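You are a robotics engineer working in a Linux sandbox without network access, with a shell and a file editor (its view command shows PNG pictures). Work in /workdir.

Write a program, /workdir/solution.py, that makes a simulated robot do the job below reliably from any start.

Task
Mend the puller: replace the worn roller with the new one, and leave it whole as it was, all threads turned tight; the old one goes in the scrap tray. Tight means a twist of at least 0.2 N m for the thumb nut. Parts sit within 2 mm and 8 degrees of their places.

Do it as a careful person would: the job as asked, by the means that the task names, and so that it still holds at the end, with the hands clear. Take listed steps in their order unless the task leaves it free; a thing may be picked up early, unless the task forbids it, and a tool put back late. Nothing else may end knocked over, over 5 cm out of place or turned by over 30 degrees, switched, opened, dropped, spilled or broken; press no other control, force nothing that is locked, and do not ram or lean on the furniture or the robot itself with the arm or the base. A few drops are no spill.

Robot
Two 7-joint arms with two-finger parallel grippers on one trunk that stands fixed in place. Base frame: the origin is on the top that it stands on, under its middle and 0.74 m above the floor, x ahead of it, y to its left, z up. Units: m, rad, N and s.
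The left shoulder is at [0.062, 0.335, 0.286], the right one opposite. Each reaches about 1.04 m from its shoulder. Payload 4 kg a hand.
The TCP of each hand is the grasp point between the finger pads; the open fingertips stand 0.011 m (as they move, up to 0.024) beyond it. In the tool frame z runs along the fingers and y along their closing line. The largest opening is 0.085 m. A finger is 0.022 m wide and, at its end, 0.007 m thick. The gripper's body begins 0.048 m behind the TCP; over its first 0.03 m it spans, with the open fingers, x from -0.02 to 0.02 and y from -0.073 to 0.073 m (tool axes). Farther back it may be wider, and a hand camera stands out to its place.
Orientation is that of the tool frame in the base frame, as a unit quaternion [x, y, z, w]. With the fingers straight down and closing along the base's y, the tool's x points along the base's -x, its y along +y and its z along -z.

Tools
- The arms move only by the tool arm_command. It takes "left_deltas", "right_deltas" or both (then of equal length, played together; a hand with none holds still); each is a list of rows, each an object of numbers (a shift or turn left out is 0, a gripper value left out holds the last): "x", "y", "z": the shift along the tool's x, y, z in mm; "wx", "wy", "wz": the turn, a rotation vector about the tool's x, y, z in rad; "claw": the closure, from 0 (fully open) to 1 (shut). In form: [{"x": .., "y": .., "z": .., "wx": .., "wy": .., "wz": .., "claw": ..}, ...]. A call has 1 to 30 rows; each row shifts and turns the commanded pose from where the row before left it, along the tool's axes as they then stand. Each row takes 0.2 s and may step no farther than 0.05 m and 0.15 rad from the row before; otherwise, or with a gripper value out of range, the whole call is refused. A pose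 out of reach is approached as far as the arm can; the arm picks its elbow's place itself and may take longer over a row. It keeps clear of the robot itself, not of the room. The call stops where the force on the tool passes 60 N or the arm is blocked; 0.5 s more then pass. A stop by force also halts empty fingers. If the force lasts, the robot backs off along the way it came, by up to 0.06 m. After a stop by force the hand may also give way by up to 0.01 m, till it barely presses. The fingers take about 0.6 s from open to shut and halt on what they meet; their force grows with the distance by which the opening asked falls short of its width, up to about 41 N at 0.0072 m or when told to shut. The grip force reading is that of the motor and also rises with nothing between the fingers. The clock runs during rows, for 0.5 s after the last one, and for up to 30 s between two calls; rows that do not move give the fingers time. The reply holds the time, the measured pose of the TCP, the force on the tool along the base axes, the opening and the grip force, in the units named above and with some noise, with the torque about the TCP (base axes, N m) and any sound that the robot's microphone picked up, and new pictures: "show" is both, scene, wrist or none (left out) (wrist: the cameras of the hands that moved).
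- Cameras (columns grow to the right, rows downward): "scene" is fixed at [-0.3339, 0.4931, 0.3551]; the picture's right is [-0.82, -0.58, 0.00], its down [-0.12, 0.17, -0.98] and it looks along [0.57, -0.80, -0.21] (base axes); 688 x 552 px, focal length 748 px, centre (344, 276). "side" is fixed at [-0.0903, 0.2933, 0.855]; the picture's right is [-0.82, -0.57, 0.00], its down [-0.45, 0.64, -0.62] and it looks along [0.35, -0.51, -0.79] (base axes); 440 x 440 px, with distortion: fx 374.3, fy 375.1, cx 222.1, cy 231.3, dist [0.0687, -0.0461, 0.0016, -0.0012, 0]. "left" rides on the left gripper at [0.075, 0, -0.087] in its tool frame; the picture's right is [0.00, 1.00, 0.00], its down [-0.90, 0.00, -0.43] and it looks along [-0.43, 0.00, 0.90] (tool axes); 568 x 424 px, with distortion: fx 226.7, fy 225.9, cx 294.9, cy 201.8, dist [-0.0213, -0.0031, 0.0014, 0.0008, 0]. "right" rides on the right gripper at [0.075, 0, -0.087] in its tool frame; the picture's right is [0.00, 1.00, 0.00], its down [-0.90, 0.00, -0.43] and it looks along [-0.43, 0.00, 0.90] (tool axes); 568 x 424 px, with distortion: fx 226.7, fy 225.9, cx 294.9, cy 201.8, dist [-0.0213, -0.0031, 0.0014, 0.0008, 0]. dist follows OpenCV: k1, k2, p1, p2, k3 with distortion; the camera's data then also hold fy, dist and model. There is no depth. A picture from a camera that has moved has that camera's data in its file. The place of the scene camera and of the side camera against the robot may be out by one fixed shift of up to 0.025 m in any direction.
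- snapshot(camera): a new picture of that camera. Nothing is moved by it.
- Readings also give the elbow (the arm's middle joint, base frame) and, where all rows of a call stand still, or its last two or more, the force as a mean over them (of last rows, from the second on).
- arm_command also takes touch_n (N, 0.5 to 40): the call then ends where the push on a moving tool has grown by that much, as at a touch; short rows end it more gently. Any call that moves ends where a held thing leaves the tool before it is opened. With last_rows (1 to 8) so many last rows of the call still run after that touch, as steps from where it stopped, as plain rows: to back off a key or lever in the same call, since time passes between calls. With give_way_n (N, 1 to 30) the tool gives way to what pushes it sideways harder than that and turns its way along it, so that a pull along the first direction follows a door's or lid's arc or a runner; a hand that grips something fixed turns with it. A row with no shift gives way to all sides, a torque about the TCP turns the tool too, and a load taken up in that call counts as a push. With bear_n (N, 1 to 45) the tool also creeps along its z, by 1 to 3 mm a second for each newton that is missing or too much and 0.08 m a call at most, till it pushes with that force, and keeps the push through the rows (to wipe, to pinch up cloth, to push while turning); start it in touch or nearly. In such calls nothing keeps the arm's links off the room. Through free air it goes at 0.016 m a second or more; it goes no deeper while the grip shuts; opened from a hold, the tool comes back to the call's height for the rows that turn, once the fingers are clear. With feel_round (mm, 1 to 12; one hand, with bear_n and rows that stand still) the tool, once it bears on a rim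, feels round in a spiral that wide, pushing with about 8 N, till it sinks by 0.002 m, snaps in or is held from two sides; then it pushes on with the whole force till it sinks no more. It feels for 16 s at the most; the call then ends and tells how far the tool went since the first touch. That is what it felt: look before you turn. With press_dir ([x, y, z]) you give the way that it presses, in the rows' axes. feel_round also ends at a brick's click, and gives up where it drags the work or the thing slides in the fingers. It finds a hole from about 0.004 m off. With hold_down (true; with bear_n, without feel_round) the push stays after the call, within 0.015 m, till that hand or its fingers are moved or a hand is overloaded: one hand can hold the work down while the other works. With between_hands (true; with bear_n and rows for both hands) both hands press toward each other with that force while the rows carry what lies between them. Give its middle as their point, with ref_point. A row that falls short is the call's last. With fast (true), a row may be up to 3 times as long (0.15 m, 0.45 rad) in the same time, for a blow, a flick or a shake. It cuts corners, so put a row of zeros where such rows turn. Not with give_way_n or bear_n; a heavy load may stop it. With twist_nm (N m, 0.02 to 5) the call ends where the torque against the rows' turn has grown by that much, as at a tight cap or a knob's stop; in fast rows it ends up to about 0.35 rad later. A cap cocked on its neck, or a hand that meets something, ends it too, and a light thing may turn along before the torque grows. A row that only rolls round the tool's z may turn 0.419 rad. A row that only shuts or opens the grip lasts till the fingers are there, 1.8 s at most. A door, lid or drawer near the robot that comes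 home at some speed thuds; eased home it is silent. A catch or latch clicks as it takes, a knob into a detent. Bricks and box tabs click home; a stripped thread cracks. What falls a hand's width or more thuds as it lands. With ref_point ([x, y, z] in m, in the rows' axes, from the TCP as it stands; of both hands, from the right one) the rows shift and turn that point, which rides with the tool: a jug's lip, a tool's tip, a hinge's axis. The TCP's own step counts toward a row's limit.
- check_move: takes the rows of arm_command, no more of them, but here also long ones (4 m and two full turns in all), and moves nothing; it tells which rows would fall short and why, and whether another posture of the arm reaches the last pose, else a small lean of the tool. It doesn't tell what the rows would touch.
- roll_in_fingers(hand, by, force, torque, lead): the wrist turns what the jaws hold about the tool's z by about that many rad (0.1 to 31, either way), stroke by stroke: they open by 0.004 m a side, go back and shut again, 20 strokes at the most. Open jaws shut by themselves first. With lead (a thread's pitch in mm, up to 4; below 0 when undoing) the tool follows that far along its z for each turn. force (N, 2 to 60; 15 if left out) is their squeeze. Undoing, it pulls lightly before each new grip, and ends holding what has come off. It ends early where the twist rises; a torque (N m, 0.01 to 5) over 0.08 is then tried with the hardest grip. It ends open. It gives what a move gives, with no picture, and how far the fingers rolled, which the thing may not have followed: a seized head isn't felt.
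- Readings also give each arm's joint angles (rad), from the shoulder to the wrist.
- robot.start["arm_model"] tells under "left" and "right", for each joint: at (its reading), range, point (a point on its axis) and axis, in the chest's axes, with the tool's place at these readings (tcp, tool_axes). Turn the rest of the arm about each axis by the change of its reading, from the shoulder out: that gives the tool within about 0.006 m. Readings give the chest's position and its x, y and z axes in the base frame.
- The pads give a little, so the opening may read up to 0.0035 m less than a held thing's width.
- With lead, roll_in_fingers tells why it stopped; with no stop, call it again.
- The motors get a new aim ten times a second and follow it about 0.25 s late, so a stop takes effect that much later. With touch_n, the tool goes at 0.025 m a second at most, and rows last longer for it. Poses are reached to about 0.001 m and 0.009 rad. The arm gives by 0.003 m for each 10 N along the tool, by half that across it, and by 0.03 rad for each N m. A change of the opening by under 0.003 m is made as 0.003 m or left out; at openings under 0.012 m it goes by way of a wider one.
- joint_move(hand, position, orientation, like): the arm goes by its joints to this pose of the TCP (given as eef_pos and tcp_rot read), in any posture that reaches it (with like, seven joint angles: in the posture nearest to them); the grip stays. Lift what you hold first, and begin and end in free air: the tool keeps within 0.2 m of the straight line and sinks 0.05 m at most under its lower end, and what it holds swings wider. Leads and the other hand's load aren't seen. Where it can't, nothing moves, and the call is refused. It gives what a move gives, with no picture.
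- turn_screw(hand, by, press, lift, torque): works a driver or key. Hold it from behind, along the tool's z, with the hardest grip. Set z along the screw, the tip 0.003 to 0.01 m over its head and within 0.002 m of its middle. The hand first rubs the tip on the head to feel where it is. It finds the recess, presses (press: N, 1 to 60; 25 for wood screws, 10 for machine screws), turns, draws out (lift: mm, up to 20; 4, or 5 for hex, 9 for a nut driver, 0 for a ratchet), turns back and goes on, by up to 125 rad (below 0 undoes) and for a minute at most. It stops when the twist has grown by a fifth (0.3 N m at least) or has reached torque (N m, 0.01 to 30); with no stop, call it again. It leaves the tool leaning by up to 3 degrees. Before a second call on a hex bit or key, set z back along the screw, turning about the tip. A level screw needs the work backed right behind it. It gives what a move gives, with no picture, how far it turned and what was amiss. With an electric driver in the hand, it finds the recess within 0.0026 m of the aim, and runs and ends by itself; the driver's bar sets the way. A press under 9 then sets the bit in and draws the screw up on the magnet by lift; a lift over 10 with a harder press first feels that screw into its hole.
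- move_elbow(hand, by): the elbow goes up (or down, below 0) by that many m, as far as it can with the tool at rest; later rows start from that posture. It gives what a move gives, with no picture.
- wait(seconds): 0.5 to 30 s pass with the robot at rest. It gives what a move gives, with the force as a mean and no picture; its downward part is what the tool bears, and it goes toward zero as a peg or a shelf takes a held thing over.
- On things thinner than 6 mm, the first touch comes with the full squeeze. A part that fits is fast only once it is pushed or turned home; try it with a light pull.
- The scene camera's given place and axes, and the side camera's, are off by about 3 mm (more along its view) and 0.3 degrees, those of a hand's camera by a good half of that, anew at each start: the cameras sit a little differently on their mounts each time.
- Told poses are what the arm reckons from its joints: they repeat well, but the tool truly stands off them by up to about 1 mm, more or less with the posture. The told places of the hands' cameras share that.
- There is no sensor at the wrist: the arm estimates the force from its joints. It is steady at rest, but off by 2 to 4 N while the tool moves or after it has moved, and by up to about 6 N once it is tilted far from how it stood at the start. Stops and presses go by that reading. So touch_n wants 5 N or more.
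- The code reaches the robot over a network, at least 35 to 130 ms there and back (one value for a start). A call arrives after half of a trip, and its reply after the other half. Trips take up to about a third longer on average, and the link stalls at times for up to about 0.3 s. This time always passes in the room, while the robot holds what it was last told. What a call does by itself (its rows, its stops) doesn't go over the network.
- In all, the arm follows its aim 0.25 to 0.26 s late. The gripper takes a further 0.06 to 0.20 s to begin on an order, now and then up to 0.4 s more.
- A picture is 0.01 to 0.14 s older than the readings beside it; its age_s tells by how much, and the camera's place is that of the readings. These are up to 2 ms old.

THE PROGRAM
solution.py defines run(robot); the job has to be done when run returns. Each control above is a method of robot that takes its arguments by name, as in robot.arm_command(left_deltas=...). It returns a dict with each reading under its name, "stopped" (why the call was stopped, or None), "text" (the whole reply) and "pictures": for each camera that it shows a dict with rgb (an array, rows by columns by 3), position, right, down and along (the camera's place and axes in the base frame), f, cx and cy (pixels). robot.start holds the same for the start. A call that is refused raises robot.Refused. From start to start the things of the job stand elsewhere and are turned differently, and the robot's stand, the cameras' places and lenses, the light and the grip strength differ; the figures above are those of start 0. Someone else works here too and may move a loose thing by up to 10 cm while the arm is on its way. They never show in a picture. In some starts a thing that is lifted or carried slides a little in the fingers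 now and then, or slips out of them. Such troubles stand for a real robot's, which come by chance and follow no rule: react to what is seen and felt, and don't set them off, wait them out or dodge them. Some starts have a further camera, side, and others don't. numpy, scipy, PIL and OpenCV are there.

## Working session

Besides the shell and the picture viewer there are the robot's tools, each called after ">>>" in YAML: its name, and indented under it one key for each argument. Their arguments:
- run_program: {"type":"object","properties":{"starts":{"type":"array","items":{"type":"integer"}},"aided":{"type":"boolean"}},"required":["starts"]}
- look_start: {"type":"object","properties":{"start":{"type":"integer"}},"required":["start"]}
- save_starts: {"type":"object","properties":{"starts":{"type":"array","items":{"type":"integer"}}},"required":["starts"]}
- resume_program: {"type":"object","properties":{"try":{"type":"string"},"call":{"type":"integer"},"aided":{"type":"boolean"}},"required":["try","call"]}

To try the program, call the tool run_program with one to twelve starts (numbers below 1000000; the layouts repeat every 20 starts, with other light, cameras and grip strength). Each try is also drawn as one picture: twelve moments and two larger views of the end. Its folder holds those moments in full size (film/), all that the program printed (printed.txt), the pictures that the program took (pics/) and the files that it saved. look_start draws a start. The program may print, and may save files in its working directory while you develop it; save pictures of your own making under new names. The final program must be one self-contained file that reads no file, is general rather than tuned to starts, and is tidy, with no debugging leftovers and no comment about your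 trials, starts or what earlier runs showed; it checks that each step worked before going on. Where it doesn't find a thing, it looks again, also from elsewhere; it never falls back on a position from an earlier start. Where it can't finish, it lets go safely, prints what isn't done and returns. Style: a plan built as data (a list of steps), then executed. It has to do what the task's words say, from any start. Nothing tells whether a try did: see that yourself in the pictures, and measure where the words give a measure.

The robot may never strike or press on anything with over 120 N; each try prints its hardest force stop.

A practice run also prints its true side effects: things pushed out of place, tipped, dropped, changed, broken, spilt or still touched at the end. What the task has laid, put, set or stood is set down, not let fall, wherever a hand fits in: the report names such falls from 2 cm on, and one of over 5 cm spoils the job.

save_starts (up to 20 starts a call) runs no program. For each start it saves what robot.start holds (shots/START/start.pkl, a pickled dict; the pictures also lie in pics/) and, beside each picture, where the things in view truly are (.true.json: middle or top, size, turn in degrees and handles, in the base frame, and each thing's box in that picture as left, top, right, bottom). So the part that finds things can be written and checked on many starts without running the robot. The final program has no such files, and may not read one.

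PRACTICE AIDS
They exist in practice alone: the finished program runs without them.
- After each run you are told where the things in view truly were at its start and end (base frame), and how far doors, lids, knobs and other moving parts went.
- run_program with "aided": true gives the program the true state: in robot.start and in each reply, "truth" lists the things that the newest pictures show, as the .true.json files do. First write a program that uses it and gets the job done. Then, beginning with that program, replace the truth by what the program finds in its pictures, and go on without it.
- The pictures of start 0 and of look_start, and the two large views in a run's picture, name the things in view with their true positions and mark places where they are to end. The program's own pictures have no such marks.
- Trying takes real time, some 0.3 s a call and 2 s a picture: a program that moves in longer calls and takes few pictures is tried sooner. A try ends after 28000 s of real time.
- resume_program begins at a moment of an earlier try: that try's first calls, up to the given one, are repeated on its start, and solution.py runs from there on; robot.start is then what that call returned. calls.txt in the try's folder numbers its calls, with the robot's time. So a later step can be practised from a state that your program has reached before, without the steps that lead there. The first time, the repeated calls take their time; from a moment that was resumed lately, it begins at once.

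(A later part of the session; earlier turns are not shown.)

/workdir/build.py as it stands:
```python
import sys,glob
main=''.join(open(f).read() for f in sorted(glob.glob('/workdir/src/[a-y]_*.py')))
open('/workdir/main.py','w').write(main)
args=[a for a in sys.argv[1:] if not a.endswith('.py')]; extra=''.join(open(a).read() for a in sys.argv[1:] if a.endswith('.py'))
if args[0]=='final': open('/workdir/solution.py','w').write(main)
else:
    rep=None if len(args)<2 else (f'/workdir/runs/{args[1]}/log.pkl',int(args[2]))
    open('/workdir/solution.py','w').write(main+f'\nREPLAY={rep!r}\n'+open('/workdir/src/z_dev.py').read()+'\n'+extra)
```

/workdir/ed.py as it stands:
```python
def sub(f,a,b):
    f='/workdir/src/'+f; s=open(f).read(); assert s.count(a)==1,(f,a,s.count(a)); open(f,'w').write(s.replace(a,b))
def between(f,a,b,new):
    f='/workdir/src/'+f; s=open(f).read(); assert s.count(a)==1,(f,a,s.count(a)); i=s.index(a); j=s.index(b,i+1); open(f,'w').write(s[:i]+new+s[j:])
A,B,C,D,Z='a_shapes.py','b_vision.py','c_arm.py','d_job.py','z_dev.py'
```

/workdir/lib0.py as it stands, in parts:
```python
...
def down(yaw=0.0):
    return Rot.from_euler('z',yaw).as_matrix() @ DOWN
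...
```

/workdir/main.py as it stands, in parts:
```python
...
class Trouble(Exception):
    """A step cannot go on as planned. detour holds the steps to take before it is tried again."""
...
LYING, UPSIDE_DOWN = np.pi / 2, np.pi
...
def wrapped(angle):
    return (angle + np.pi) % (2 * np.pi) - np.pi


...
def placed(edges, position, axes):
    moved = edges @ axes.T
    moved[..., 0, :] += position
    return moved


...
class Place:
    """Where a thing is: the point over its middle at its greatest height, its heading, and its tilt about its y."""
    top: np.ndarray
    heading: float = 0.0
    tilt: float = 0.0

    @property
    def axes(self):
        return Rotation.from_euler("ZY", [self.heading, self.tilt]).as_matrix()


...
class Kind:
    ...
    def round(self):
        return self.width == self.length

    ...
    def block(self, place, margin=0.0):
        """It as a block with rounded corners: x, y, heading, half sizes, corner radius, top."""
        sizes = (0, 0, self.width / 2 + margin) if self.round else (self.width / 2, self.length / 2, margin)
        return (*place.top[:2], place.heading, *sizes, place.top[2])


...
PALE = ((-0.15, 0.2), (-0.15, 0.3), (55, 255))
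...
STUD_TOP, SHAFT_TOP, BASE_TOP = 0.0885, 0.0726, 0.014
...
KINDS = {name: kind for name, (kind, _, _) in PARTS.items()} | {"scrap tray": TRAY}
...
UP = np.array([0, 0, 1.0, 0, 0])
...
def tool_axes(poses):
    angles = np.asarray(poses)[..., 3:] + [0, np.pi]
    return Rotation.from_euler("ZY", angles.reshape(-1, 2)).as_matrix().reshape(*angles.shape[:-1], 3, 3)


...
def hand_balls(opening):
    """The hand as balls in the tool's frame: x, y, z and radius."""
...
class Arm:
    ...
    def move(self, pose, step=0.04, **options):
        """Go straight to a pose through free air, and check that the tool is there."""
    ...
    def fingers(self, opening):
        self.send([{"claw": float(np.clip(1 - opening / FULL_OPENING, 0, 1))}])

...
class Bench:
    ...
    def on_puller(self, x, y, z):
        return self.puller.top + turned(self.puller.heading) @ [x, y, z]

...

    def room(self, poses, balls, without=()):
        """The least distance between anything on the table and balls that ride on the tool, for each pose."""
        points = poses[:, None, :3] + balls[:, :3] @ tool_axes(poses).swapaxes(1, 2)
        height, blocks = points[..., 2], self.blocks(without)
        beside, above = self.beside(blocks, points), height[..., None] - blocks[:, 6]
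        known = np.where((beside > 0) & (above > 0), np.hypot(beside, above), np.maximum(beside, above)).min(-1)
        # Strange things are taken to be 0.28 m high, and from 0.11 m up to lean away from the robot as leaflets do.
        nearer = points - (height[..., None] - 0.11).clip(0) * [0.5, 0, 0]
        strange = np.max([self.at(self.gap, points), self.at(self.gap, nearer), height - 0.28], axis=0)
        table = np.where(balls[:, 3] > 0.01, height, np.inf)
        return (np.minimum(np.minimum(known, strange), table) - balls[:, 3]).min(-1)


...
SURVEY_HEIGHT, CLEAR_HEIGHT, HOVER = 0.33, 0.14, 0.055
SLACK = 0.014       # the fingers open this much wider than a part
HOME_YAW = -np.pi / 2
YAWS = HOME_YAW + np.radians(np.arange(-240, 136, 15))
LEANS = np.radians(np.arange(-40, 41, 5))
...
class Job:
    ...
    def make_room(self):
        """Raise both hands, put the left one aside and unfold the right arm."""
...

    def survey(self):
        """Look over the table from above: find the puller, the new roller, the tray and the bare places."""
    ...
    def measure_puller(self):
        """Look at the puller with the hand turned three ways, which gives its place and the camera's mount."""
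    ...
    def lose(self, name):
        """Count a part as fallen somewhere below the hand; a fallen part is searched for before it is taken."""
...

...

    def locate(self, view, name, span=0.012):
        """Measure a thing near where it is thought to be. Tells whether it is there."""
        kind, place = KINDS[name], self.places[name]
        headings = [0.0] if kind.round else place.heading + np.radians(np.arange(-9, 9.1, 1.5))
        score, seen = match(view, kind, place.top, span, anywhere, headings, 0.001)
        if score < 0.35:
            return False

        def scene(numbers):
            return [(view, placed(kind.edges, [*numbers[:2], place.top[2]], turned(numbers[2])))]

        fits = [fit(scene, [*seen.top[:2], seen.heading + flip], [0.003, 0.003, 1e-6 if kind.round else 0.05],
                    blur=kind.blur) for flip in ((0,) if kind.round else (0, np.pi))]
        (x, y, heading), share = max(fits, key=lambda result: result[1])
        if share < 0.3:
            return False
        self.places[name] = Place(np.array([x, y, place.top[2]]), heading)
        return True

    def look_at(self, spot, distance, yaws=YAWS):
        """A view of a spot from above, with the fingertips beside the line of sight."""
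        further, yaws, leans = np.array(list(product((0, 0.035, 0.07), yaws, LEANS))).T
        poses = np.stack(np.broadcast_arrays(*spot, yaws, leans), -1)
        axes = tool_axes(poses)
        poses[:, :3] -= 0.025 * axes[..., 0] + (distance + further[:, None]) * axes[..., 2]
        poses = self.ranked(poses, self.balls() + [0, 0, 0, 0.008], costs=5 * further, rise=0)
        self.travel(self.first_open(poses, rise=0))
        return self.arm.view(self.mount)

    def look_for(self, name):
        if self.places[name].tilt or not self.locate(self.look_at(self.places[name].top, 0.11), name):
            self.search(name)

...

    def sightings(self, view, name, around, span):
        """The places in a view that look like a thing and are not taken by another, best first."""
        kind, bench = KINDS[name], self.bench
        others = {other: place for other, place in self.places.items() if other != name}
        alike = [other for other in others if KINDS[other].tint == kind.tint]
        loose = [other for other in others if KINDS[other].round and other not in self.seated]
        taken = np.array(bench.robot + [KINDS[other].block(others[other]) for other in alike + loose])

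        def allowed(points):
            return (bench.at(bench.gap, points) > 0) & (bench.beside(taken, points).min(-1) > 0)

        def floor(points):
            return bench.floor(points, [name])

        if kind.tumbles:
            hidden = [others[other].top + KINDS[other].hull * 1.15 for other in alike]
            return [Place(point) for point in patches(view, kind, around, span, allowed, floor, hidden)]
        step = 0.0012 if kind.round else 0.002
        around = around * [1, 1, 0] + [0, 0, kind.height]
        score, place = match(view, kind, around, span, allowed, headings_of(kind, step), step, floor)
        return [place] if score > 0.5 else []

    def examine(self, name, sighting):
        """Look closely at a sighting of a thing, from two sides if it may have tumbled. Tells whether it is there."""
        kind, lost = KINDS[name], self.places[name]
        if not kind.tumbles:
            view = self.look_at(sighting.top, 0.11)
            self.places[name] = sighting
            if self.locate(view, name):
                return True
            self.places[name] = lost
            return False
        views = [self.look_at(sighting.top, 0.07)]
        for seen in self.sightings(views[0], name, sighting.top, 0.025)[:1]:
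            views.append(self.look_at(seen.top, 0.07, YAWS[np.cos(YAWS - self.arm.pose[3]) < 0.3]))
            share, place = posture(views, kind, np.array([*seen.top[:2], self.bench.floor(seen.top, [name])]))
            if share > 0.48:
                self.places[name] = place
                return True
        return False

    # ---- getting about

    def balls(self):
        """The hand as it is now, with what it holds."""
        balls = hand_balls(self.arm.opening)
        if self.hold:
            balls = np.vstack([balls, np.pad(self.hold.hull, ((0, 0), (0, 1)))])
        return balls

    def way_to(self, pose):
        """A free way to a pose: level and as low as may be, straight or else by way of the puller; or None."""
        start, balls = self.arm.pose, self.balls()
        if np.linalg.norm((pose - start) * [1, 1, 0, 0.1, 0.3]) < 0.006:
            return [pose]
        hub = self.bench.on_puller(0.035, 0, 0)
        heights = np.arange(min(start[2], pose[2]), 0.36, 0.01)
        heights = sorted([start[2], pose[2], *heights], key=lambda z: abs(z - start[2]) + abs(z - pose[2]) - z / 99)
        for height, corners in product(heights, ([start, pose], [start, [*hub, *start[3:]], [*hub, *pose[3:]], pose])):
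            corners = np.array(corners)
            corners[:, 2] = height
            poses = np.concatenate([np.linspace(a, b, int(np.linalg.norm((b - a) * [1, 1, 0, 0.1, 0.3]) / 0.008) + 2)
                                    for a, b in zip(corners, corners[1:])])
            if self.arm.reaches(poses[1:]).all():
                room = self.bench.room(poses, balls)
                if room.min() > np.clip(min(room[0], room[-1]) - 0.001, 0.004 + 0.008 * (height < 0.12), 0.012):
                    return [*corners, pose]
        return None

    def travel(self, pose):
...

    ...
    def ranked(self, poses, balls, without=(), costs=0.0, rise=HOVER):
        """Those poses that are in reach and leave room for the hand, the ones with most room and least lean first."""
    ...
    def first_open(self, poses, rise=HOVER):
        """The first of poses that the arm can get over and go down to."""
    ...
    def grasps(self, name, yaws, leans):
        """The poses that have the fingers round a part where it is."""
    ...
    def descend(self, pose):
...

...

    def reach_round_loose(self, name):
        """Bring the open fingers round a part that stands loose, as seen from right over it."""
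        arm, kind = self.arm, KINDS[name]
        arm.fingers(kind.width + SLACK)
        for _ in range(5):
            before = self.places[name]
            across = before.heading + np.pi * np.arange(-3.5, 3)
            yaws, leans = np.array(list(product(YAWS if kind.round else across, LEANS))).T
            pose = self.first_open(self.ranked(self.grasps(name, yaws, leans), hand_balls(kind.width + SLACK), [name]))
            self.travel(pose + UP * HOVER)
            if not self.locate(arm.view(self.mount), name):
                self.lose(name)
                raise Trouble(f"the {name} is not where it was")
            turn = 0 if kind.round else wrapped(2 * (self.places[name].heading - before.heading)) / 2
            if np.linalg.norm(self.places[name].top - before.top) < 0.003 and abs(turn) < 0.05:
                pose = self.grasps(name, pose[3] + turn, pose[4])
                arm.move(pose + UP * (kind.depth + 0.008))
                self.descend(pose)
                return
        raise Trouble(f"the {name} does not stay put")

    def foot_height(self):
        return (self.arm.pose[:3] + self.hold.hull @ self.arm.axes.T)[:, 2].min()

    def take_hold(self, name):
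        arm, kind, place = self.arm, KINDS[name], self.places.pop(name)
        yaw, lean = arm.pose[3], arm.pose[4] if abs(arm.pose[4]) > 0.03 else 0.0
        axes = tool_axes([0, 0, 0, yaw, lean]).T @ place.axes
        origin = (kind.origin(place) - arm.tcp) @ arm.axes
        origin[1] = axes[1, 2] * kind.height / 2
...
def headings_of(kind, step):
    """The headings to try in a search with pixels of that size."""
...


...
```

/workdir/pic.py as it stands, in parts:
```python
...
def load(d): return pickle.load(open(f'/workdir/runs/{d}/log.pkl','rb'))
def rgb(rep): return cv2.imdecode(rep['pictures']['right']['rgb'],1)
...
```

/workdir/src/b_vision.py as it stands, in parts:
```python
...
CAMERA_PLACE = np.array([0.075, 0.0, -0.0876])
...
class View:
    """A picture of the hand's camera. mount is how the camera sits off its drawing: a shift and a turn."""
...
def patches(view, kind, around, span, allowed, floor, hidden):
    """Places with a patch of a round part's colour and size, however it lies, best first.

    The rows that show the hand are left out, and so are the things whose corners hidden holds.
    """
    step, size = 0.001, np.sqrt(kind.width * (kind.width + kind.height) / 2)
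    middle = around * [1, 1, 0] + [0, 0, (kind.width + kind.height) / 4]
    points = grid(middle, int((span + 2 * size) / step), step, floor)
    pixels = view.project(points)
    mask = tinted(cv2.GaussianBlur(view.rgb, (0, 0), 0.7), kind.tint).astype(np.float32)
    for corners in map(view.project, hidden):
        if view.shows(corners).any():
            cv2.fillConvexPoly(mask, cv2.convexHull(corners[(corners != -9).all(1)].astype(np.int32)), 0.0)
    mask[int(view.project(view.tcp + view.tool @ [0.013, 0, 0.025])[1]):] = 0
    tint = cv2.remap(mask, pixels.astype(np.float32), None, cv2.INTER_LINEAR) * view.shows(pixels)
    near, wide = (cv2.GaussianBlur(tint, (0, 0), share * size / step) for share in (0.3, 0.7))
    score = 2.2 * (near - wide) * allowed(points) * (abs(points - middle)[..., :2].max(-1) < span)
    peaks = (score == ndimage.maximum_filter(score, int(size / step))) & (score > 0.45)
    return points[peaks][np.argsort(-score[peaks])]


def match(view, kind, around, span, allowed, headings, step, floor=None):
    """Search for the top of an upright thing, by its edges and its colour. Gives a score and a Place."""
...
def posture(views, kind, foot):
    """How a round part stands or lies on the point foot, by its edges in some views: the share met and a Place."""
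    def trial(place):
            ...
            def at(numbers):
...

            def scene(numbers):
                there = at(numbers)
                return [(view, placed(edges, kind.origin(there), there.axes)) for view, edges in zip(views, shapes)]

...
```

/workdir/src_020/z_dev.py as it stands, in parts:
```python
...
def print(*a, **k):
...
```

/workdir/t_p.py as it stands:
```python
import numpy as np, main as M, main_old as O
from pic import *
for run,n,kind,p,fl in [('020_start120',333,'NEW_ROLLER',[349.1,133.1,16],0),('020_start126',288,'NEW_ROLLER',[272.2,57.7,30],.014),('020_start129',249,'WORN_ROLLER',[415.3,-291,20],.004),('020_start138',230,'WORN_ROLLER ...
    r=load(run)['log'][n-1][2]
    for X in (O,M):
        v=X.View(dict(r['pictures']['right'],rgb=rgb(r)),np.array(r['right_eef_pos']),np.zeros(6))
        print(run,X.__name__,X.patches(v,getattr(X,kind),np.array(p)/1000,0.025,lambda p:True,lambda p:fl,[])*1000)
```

```bash
cd /workdir; python3 - <<'E'
from ed import *
between(A,'''    @property
    def tumbles''','''    @property
    def radius''','')
between(C,'    def room(self, poses','XXXX' if False else '        table = np.where','''    def from_strangers(self, points):
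        """Strange things are taken to be 0.28 m high, and from 0.11 m up to lean away from the robot as leaflets do."""
        nearer = points - (points[..., 2:] - 0.11).clip(0) * [0.5, 0, 0]
        return np.max([self.at(self.gap, points), self.at(self.gap, nearer), points[..., 2] - 0.28], axis=0)

    def clearance(self, points, without=()):
        """The distance from points in the air to the nearest thing on the table."""
        blocks = self.blocks(without)
        beside, above = self.beside(blocks, points), points[..., 2:] - blocks[:, 6]
        known = np.where((beside > 0) & (above > 0), np.hypot(beside, above), np.maximum(beside, above)).min(-1)
        return np.minimum(known, self.from_strangers(points))

    def room(self, poses, balls, without=()):
        """The least distance between anything on the table and balls that ride on the tool, for each pose."""
        points = poses[:, None, :3] + balls[:, :3] @ tool_axes(poses).swapaxes(1, 2)
''')
sub(C,'''        table = np.where(balls[:, 3] > 0.01, height, np.inf)
        return (np.minimum(np.minimum(known, strange), table) - balls[:, 3]).min(-1)''','''        table = np.where(balls[:, 3] > 0.01, points[..., 2], np.inf)
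        return (np.minimum(self.clearance(points, without), table) - balls[:, 3]).min(-1)''')
between(D,'    def locate(','        def scene(numbers):\n            return [(view, placed(kind.edges, [*numbers','''    def locate(self, view, name):
        """Measure a thing near where it is thought to be. Tells whether it is there."""
        kind, place = KINDS[name], self.places[name]
        headings = [0.0] if kind.round else place.heading + np.radians(np.arange(-9, 9.1, 1.5))
        # Straight edges still match when a thing is shifted along them, so such a thing is sought more widely.
        score, seen = match(view, kind, place.top, 0.012 if kind.round else kind.radius, anywhere, headings, 0.001)
        if score < 0.35 or np.linalg.norm(seen.top - place.top) > 0.018:
            return False

''')
between(D,'    def look_at(','    def look_for(','''    def look_at(self, spot, distance, yaws=YAWS):
        """A view of a spot from above, with the fingertips and all else beside the line of sight."""
        further, yaws, leans = np.array(list(product((0, 0.035, 0.07), yaws, LEANS))).T
        poses = np.stack(np.broadcast_arrays(*spot, yaws, leans), -1)
        axes = tool_axes(poses)
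        poses[:, :3] -= 0.025 * axes[..., 0] + (distance + further[:, None]) * axes[..., 2]
        sight = self.bench.clearance(np.linspace(spot, poses[:, :3] + axes @ CAMERA_PLACE, 9)[2:]).min(0)
        costs = 5 * further + 60 * (0.015 - sight).clip(0, 0.025)
        self.travel(self.first_open(self.ranked(poses, self.balls() + [0, 0, 0, 0.008], costs=costs, rise=0), rise=0))
        return self.arm.view(self.mount)

''')
between(D,'    def sightings(','    # ---- getting about','''    def sightings(self, view, name, around, span):
        """The places in a view that look like a thing and are not taken by another, best first.

        Flat and pale things are sought upright, by their edges; round ones by their colour, however they lie.
        """
        kind, bench, found = KINDS[name], self.bench, []
        others = {other: place for other, place in self.places.items() if other != name}
        alike = [other for other in others if KINDS[other].tint == kind.tint]
        loose = [other for other in others if KINDS[other].round and other not in self.seated]
        taken = np.array(bench.robot + [KINDS[other].block(others[other]) for other in alike + loose])

        def allowed(points):
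            in_sight = bench.from_strangers(np.linspace(points, view.eye, 6)[:4]).min(0) > 0
            return in_sight & (bench.beside(taken, points).min(-1) > 0)

        def floor(points):
            return bench.floor(points, [name])

        if not kind.round or kind.tint == PALE:
            step, top = 0.0012 if kind.round else 0.002, around * [1, 1, 0] + [0, 0, kind.height]
            score, place = match(view, kind, top, span, allowed, headings_of(kind, step), step, floor)
            found += [place] if score > 0.5 else []
        if kind.round:
            hidden = [others[other].top + KINDS[other].hull * 1.15 for other in alike]
            found += [Place(point, tilt=LYING) for point in patches(view, kind, around, span, allowed, floor, hidden)
                      if kind.tint != PALE or floor(point) == BASE_TOP]
        return found

    def examine(self, name, sighting):
        """Look closely at a sighting of a thing, from two sides if it may have tumbled. Tells whether it is there."""
        kind, lost = KINDS[name], self.places[name]
        if not sighting.tilt:
            view = self.look_at(sighting.top, 0.11)
            self.places[name] = sighting
            if self.locate(view, name):
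                return True
            self.places[name] = lost
            return False
        views = [self.look_at(sighting.top, 0.07)]
        for seen in self.sightings(views[0], name, sighting.top, 0.025)[:1]:
            views.append(self.look_at(seen.top, 0.07, YAWS[np.cos(YAWS - self.arm.pose[3]) < 0.3]))
            share, place = posture(views, kind, np.array([*seen.top[:2], self.bench.floor(seen.top, [name])]))
            if share > 0.48:
                self.places[name] = place
                return True
        return False

''')
sub(D,'''        hub = self.bench.on_puller(0.035, 0, 0)
''','''        hub, room_now = self.bench.on_puller(0.035, 0, 0), self.bench.room(start[None], balls)
''')
sub(D,'''                if room.min() > np.clip(min(room[0], room[-1]) - 0.001, 0.004 + 0.008 * (height < 0.12), 0.012):
                    return [*corners, pose]
''','''                wanted = np.clip(min(room[0], room[-1]) - 0.001, 0.004 + 0.008 * (height < 0.12), 0.012)
                gaining = room > room_now - 0.001 + 0.002 * np.arange(len(room))
                if ((room > wanted) | gaining & (height >= 0.12)).all():
                    return [*corners, pose]
''')
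between(D,'    def reach_round_loose(','    def foot_height(','''    def reach_round_loose(self, name):
        """Bring the open fingers round a part that stands loose, watching it on the way down."""
        arm, kind = self.arm, KINDS[name]
        arm.fingers(kind.width + SLACK)
        for _ in range(5):
            heading = self.places[name].heading
            across = heading + np.pi * np.arange(-3.5, 3)
            yaws, leans = np.array(list(product(YAWS if kind.round else across, LEANS))).T
            pose = self.first_open(self.ranked(self.grasps(name, yaws, leans), hand_balls(kind.width + SLACK), [name]))
            self.travel(pose + UP * HOVER)
            if self.stays_put(name):
                turn = 0 if kind.round else wrapped(2 * (self.places[name].heading - heading)) / 2
                pose = self.grasps(name, pose[3] + turn, pose[4])
                arm.move(pose + UP * (kind.depth + 0.008))
                if self.stays_put(name):
                    self.descend(pose)
                    return
        raise Trouble(f"the {name} does not stay put")

    def stays_put(self, name):
        """Measure a part anew. Tells whether it is still just where it was."""
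        before = self.places[name]
        if not self.locate(self.arm.view(self.mount), name):
            self.lose(name)
            raise Trouble(f"the {name} is not where it was")
        turn = 0 if KINDS[name].round else wrapped(2 * (self.places[name].heading - before.heading)) / 2
        return np.linalg.norm(self.places[name].top - before.top) < 0.003 and abs(turn) < 0.05

''')
E
python3 build.py dev; cat > t_loc.py <<'E'
"""all locate calls of plates and tray in logs: narrow against wide"""
import sys,glob,re,numpy as np,main as M,time
from pic import *
from multiprocessing import Pool
def nums(s): return np.array([float(x) for x in re.findall(r'-?\d+\.?\d*(?:e[-+]?\d+)?',s)])
def one(d):
    run=d.split('/')[-1]; log=load(run)['log']; mount=(0,None); out=[]; head=0
    for l in open(d+'/notes.txt'):
        m=re.match(r'\[(\d+) t\d+\] +(\w+) (.*)',l)
        if not m: continue
        n,w,x=int(m[1]),m[2],m[3]
        if w=='fit':
            v=nums(x)
            if len(v)==10 and v[0]>mount[0]: mount=(v[0],v[4:]/1000)
        if w=='match': v=nums(x); head=np.radians(v[-1])
        if w=='locate' and ' True' in x:
            name=x.split(' True')[0]; kind=M.KINDS[name]
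            if kind.round: continue
            top=nums(x.split('[')[1].split(']')[0])/1000; r=log[n-1][2]
            view=M.View(dict(r['pictures']['right'],rgb=rgb(r)),np.array(r['right_eef_pos']),mount[1]); hs=head+np.radians(np.arange(-9,9.1,1.5))
            t=time.process_time(); s,p=M.match(view,kind,top,kind.radius,M.anywhere,hs,0.001); t=time.process_time()-t
            out.append((run,n,name,round(s,2),round(np.linalg.norm(p.top-top)*1000,1),round(t,2)))
    return out
if __name__=='__main__':
    R=sum(Pool(2).map(one,sorted(sum([glob.glob(f'/workdir/runs/{a}*') for a in sys.argv[1:]],[]))),[])
    print(len(R),'time',np.mean([r[5] for r in R])); print([r for r in R if r[4]>3]); print(sorted(R,key=lambda r:r[3])[:8])
E
python3 t_loc.py 016 019 020
```

```text
189 time 0.32952380952380955
[]
[('020_start122', 303, 'scrap tray', 0.48, np.float64(1.4), 0.33), ('020_start135', 423, 'scrap tray', 0.49, np.float64(0.0), 0.33), ('016_start78', 193, 'scrap tray', 0.5, np.float64(1.0), 0.33), ('019_start106', 254, 'scrap tray', 0.5, np.float64(0.0), 0.33), ('019_start110', 308, 'scrap tray', 0.51, np.float64(1.0), 0.32), ('020_start120', 238, 'scrap tray', 0.51, np.float64(2.2), 0.21), ('016_start77', 193, 'scrap tray', 0.52, np.float64(0.0), 0.23), ('019_start102', 308, 'scrap tray', 0.52, np.float64(0.0), 0.2)]
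```

```bash
cd /workdir; cat > off.py <<'E'
"""a Job rebuilt offline from a log: survey and puller are measured from the logged pictures"""
import numpy as np, main as M, cv2
from pic import load, rgb
np.set_printoptions(suppress=True,precision=1,linewidth=200)
class Fake:
    class Refused(Exception): pass
    def __init__(s,L): s.start=L['start']; s.log=L['log']; s.i=0
    def __getattr__(s,name):
        def f(**k):
            r=dict(s.log[s.i][2]); s.i+=1
            r['pictures']={c:dict(p,rgb=cv2.imdecode(p['rgb'],1)) for c,p in r.get('pictures',{}).items()}; return r
        return f
def job_of(run):
    L=load(run); job=M.Job(Fake(L)); job.make_room(); job.survey(); job.measure_puller(); return job,L['log']
def view_of(job,log,n):
    r=log[n-1][2]; return M.View(dict(r['pictures']['right'],rgb=rgb(r)),np.array(r['right_eef_pos']),job.mount)
E
cat > t_x.py <<'E'
from off import *
import time
job,log=job_of('020_start133')
for n in ('right thumb nut','left thumb nut','gear cover','left spacer','right spacer','small gear'): job.seated.discard(n); job.places.pop(n)
job.seated.discard('large gear'); job.places['large gear']=M.Place(np.array([.24,.09,0]),tilt=M.LYING)
for n in (228,232,235,239,242,249):
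    t=time.process_time(); v=view_of(job,log,n); print(n,[(p.top*1000,p.tilt>0) for p in job.sightings(v,'large gear',np.array([.24,.09,0]),0.25)],'%.1f'%(time.process_time()-t))
print([t for t in log[227][2]['truth'] if t['name']=='large gear'])
s,p=M.posture([view_of(job,log,n) for n in (228,242)],M.LARGE_GEAR,np.array([.296,.038,.014])); print(s,p)
job,log=job_of('020_start124')
job.seated.discard('left thumb nut'); job.places['left thumb nut']=M.Place(np.array([.21,.07,0]),tilt=M.LYING)
for n in (521,533,555,564): print(n,[(p.top*1000) for p in job.sightings(view_of(job,log,n),'left thumb nut',np.array([.42,.05,0]) if n==564 else np.array([.21,-.05,0]),0.25)])
E
python3 t_x.py
```

```text
228 [(array([297. ,  34. ,  25.5]), True)] 1.0
232 [(array([301. ,  40. ,  25.5]), True)] 0.9
235 [] 1.0
239 [(array([298. ,  33. ,  25.5]), True), (array([294. ,  64. ,  25.5]), True)] 0.9
242 [(array([295. ,  32. ,  25.5]), True)] 1.1
249 [(array([300. ,  37. ,  25.5]), True)] 0.9
[{'name': 'large gear', 'centre': [0.297, 0.036, 0.032], 'size': [0.036, 0.036, 0.01], 'yaw': 136.0, 'tilt': 90, 'foot_top_z': [0.01, 0.055]}]
0.5371277332305908 Place(top=array([0.3, 0. , 0. ]), heading=np.float64(0.8298010478583325), tilt=1.5707963267948966)
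521 [array([75. , 12. , 10.2])]
533 [array([315. , -55. ,  10.2]), array([73. , 11. , 10.2]), array([ 343. , -180. ,   14.2])]
555 [array([314. , -56. ,  10.2]), array([ 336. , -182. ,   14.2])]
564 [array([315. , -56. ,  10.2]), array([651. , 182. ,  10.2]), array([648. , 214. ,  10.2])]
```

```bash
cd /workdir; python3 - <<'E'
from ed import *
sub(B,'''    score = 2.2 * (near - wide) * allowed(points) * (abs(points - middle)[..., :2].max(-1) < span)
    peaks = (score == ndimage.maximum_filter(score, int(size / step))) & (score > 0.45)
    return points[peaks][np.argsort(-score[peaks])]
''','''    score = 2.2 * (near - wide)
    peaks = (score == ndimage.maximum_filter(score, int(0.7 * size / step))) & (score > 0.45)
    found = points[peaks][np.argsort(-score[peaks])]
    return found[allowed(found) & (abs(found - middle)[:, :2].max(-1) < span)]
''')
sub(D,'''        loose = [other for other in others if KINDS[other].round and other not in self.seated]
        taken = np.array(bench.robot + [KINDS[other].block(others[other]) for other in alike + loose])

        def allowed(points):
            in_sight = bench.from_strangers(np.linspace(points, view.eye, 6)[:4]).min(0) > 0
            return in_sight & (bench.beside(taken, points).min(-1) > 0)
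''','''        alike += [other for other in others if KINDS[other].round and other not in self.seated]
        taken = np.array(bench.robot + [KINDS[other].block(others[other]) for other in alike])

        def allowed(points):
            in_sight = bench.from_strangers(np.linspace(points, view.eye, 6)[:4]).min(0) > 0
            near = np.linalg.norm(points - self.places[name].top, axis=-1) < STRAY
            return in_sight & near & (bench.beside(taken, points).min(-1) > 0)
''')
sub(D,'''SLACK = 0.014 ''','''STRAY = 0.35        # how far a lost thing may have got
SLACK = 0.014 ''')
E
python3 build.py dev; python3 t_x.py; python3 t_p.py | grep -v old; python3 mock.py 2>&1 | cut -c1-150
```

```text
228 [(array([297. ,  34. ,  25.5]), True)] 0.6
232 [(array([301. ,  40. ,  25.5]), True)] 0.5
235 [] 0.5
239 [(array([298. ,  33. ,  25.5]), True), (array([294. ,  64. ,  25.5]), True)] 0.6
242 [(array([295. ,  32. ,  25.5]), True)] 0.4
249 [(array([300. ,  37. ,  25.5]), True)] 0.4
[{'name': 'large gear', 'centre': [0.297, 0.036, 0.032], 'size': [0.036, 0.036, 0.01], 'yaw': 136.0, 'tilt': 90, 'foot_top_z': [0.01, 0.055]}]
0.5371277332305908 Place(top=array([0.3, 0. , 0. ]), heading=np.float64(0.8298010478583325), tilt=1.5707963267948966)
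521 [array([75. , 12. , 10.2])]
533 [array([315. , -55. ,  10.2]), array([73. , 11. , 10.2]), array([ 343. , -180. ,   14.2]), array([ 352. , -193. ,   14.2])]
555 [array([314. , -56. ,  10.2]), array([ 336. , -182. ,   14.2])]
564 [array([315. , -56. ,  10.2])]
020_start120 main [[350.1 132.1  16.5]]
020_start126 main [[272.2  58.7  30.5]]
020_start129 main [[ 416.3 -288.    20.5]]
020_start138 main [[283.3  38.3  30.5]]
0 ok 5s choices [2202, 1610, 443, 354, 834, 442, 429, 357, 258, 1093] roller [[-90.0, 0.0], [-45.0, 10.0], [-90.0, -30.0], [-45.0, -30.0], [-15.0, 0.0
1 ok 7s choices [4418, 3192, 1622, 1528, 1931, 1654, 1603, 1367, 1124, 2423] roller [[-90.0, 0.0], [-45.0, 0.0], [-45.0, 0.0]] zmax 0.22
2 ok 5s choices [3687, 1832, 1304, 1215, 3113, 1271, 1185, 1063, 846, 1109] roller [[-90.0, 0.0], [-45.0, 0.0], [-90.0, 0.0]] zmax 0.16
3 ok 6s choices [4325, 3150, 1392, 1355, 1292, 1427, 1358, 1125, 848, 2035] roller [[-90.0, 0.0], [-90.0, 0.0], [-45.0, 0.0]] zmax 0.16
4 ok 5s choices [3201, 1750, 1154, 1046, 1945, 1148, 1113, 947, 736, 607] roller [[-90.0, 0.0], [-135.0, 0.0], [-90.0, 0.0]] zmax 0.16
5 ok 8s choices [6792, 3945, 2120, 2048, 5506, 2142, 2131, 2045, 1807, 3067] roller [[-90.0, 0.0], [-90.0, 0.0], [-105.0, 0.0]] zmax 0.16
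6 ok 6s choices [3556, 2355, 1157, 1069, 1700, 1135, 1091, 1002, 939, 2005] roller [[-90.0, 0.0], [-45.0, 0.0], [-90.0, 0.0]] zmax 0.16
7 ok 8s choices [6636, 3058, 1741, 1675, 4606, 1922, 1902, 1749, 1445, 2770] roller [[-90.0, 0.0], [-135.0, 0.0], [-90.0, 0.0]] zmax 0.16
8 ok 9s choices [8106, 4578, 2215, 2121, 5235, 2394, 2360, 2203, 1891, 4129] roller [[-90.0, 0.0], [-90.0, 0.0], [0.0, 0.0]] zmax 0.16
9 ok 8s choices [7385, 3673, 2522, 2401, 5363, 2537, 2457, 2316, 1872, 2496] roller [[-90.0, 0.0], [-45.0, 0.0], [-75.0, 0.0]] zmax 0.16
10 ok 8s choices [6702, 2787, 2352, 2307, 6398, 2612, 2584, 2369, 2035, 2647] roller [[-90.0, 0.0], [-135.0, 0.0], [0.0, 0.0]] zmax 0.16
11 ok 5s choices [3017, 1222, 906, 827, 2377, 809, 767, 653, 451, 940] roller [[-90.0, 0.0], [-30.0, 5.0], [-90.0, -20.0], [-45.0, -20.0], [-15.0, 0.0
12 ok 6s choices [3793, 2311, 1548, 1454, 2199, 1573, 1538, 1312, 983, 936] roller [[-90.0, 0.0], [-45.0, 0.0], [-90.0, 0.0]] zmax 0.16
14 ok 5s choices [4943, 3749, 1379, 1303, 2459, 1336, 1300, 1189, 1058, 2878] roller [[-90.0, 0.0], [-90.0, 0.0], [-15.0, 0.0]] zmax 0.16
15 ok 4s choices [646, 304, 205, 158, 348, 110, 106, 68, 17, 6] roller [[-90.0, 0.0], [-105.0, -5.0], [-105.0, -5.0], [-180.0, -5.0], [-195.0, 0.0]] z
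16 ok 3s choices [1618, 430, 270, 258, 870, 254, 235, 210, 46, 338] roller [[-90.0, 0.0], [-90.0, 0.0], [-15.0, 0.0]] zmax 0.16
```

```bash
cd /workdir; python3 build.py final; awk 'length>120' solution.py | head; python3 -m pyflakes solution.py 2>&1 | head; rm -rf src_021; cp -r src src_021; wc -l solution.py
```

```text
python3.13: No module named pyflakes
1471 solution.py
```

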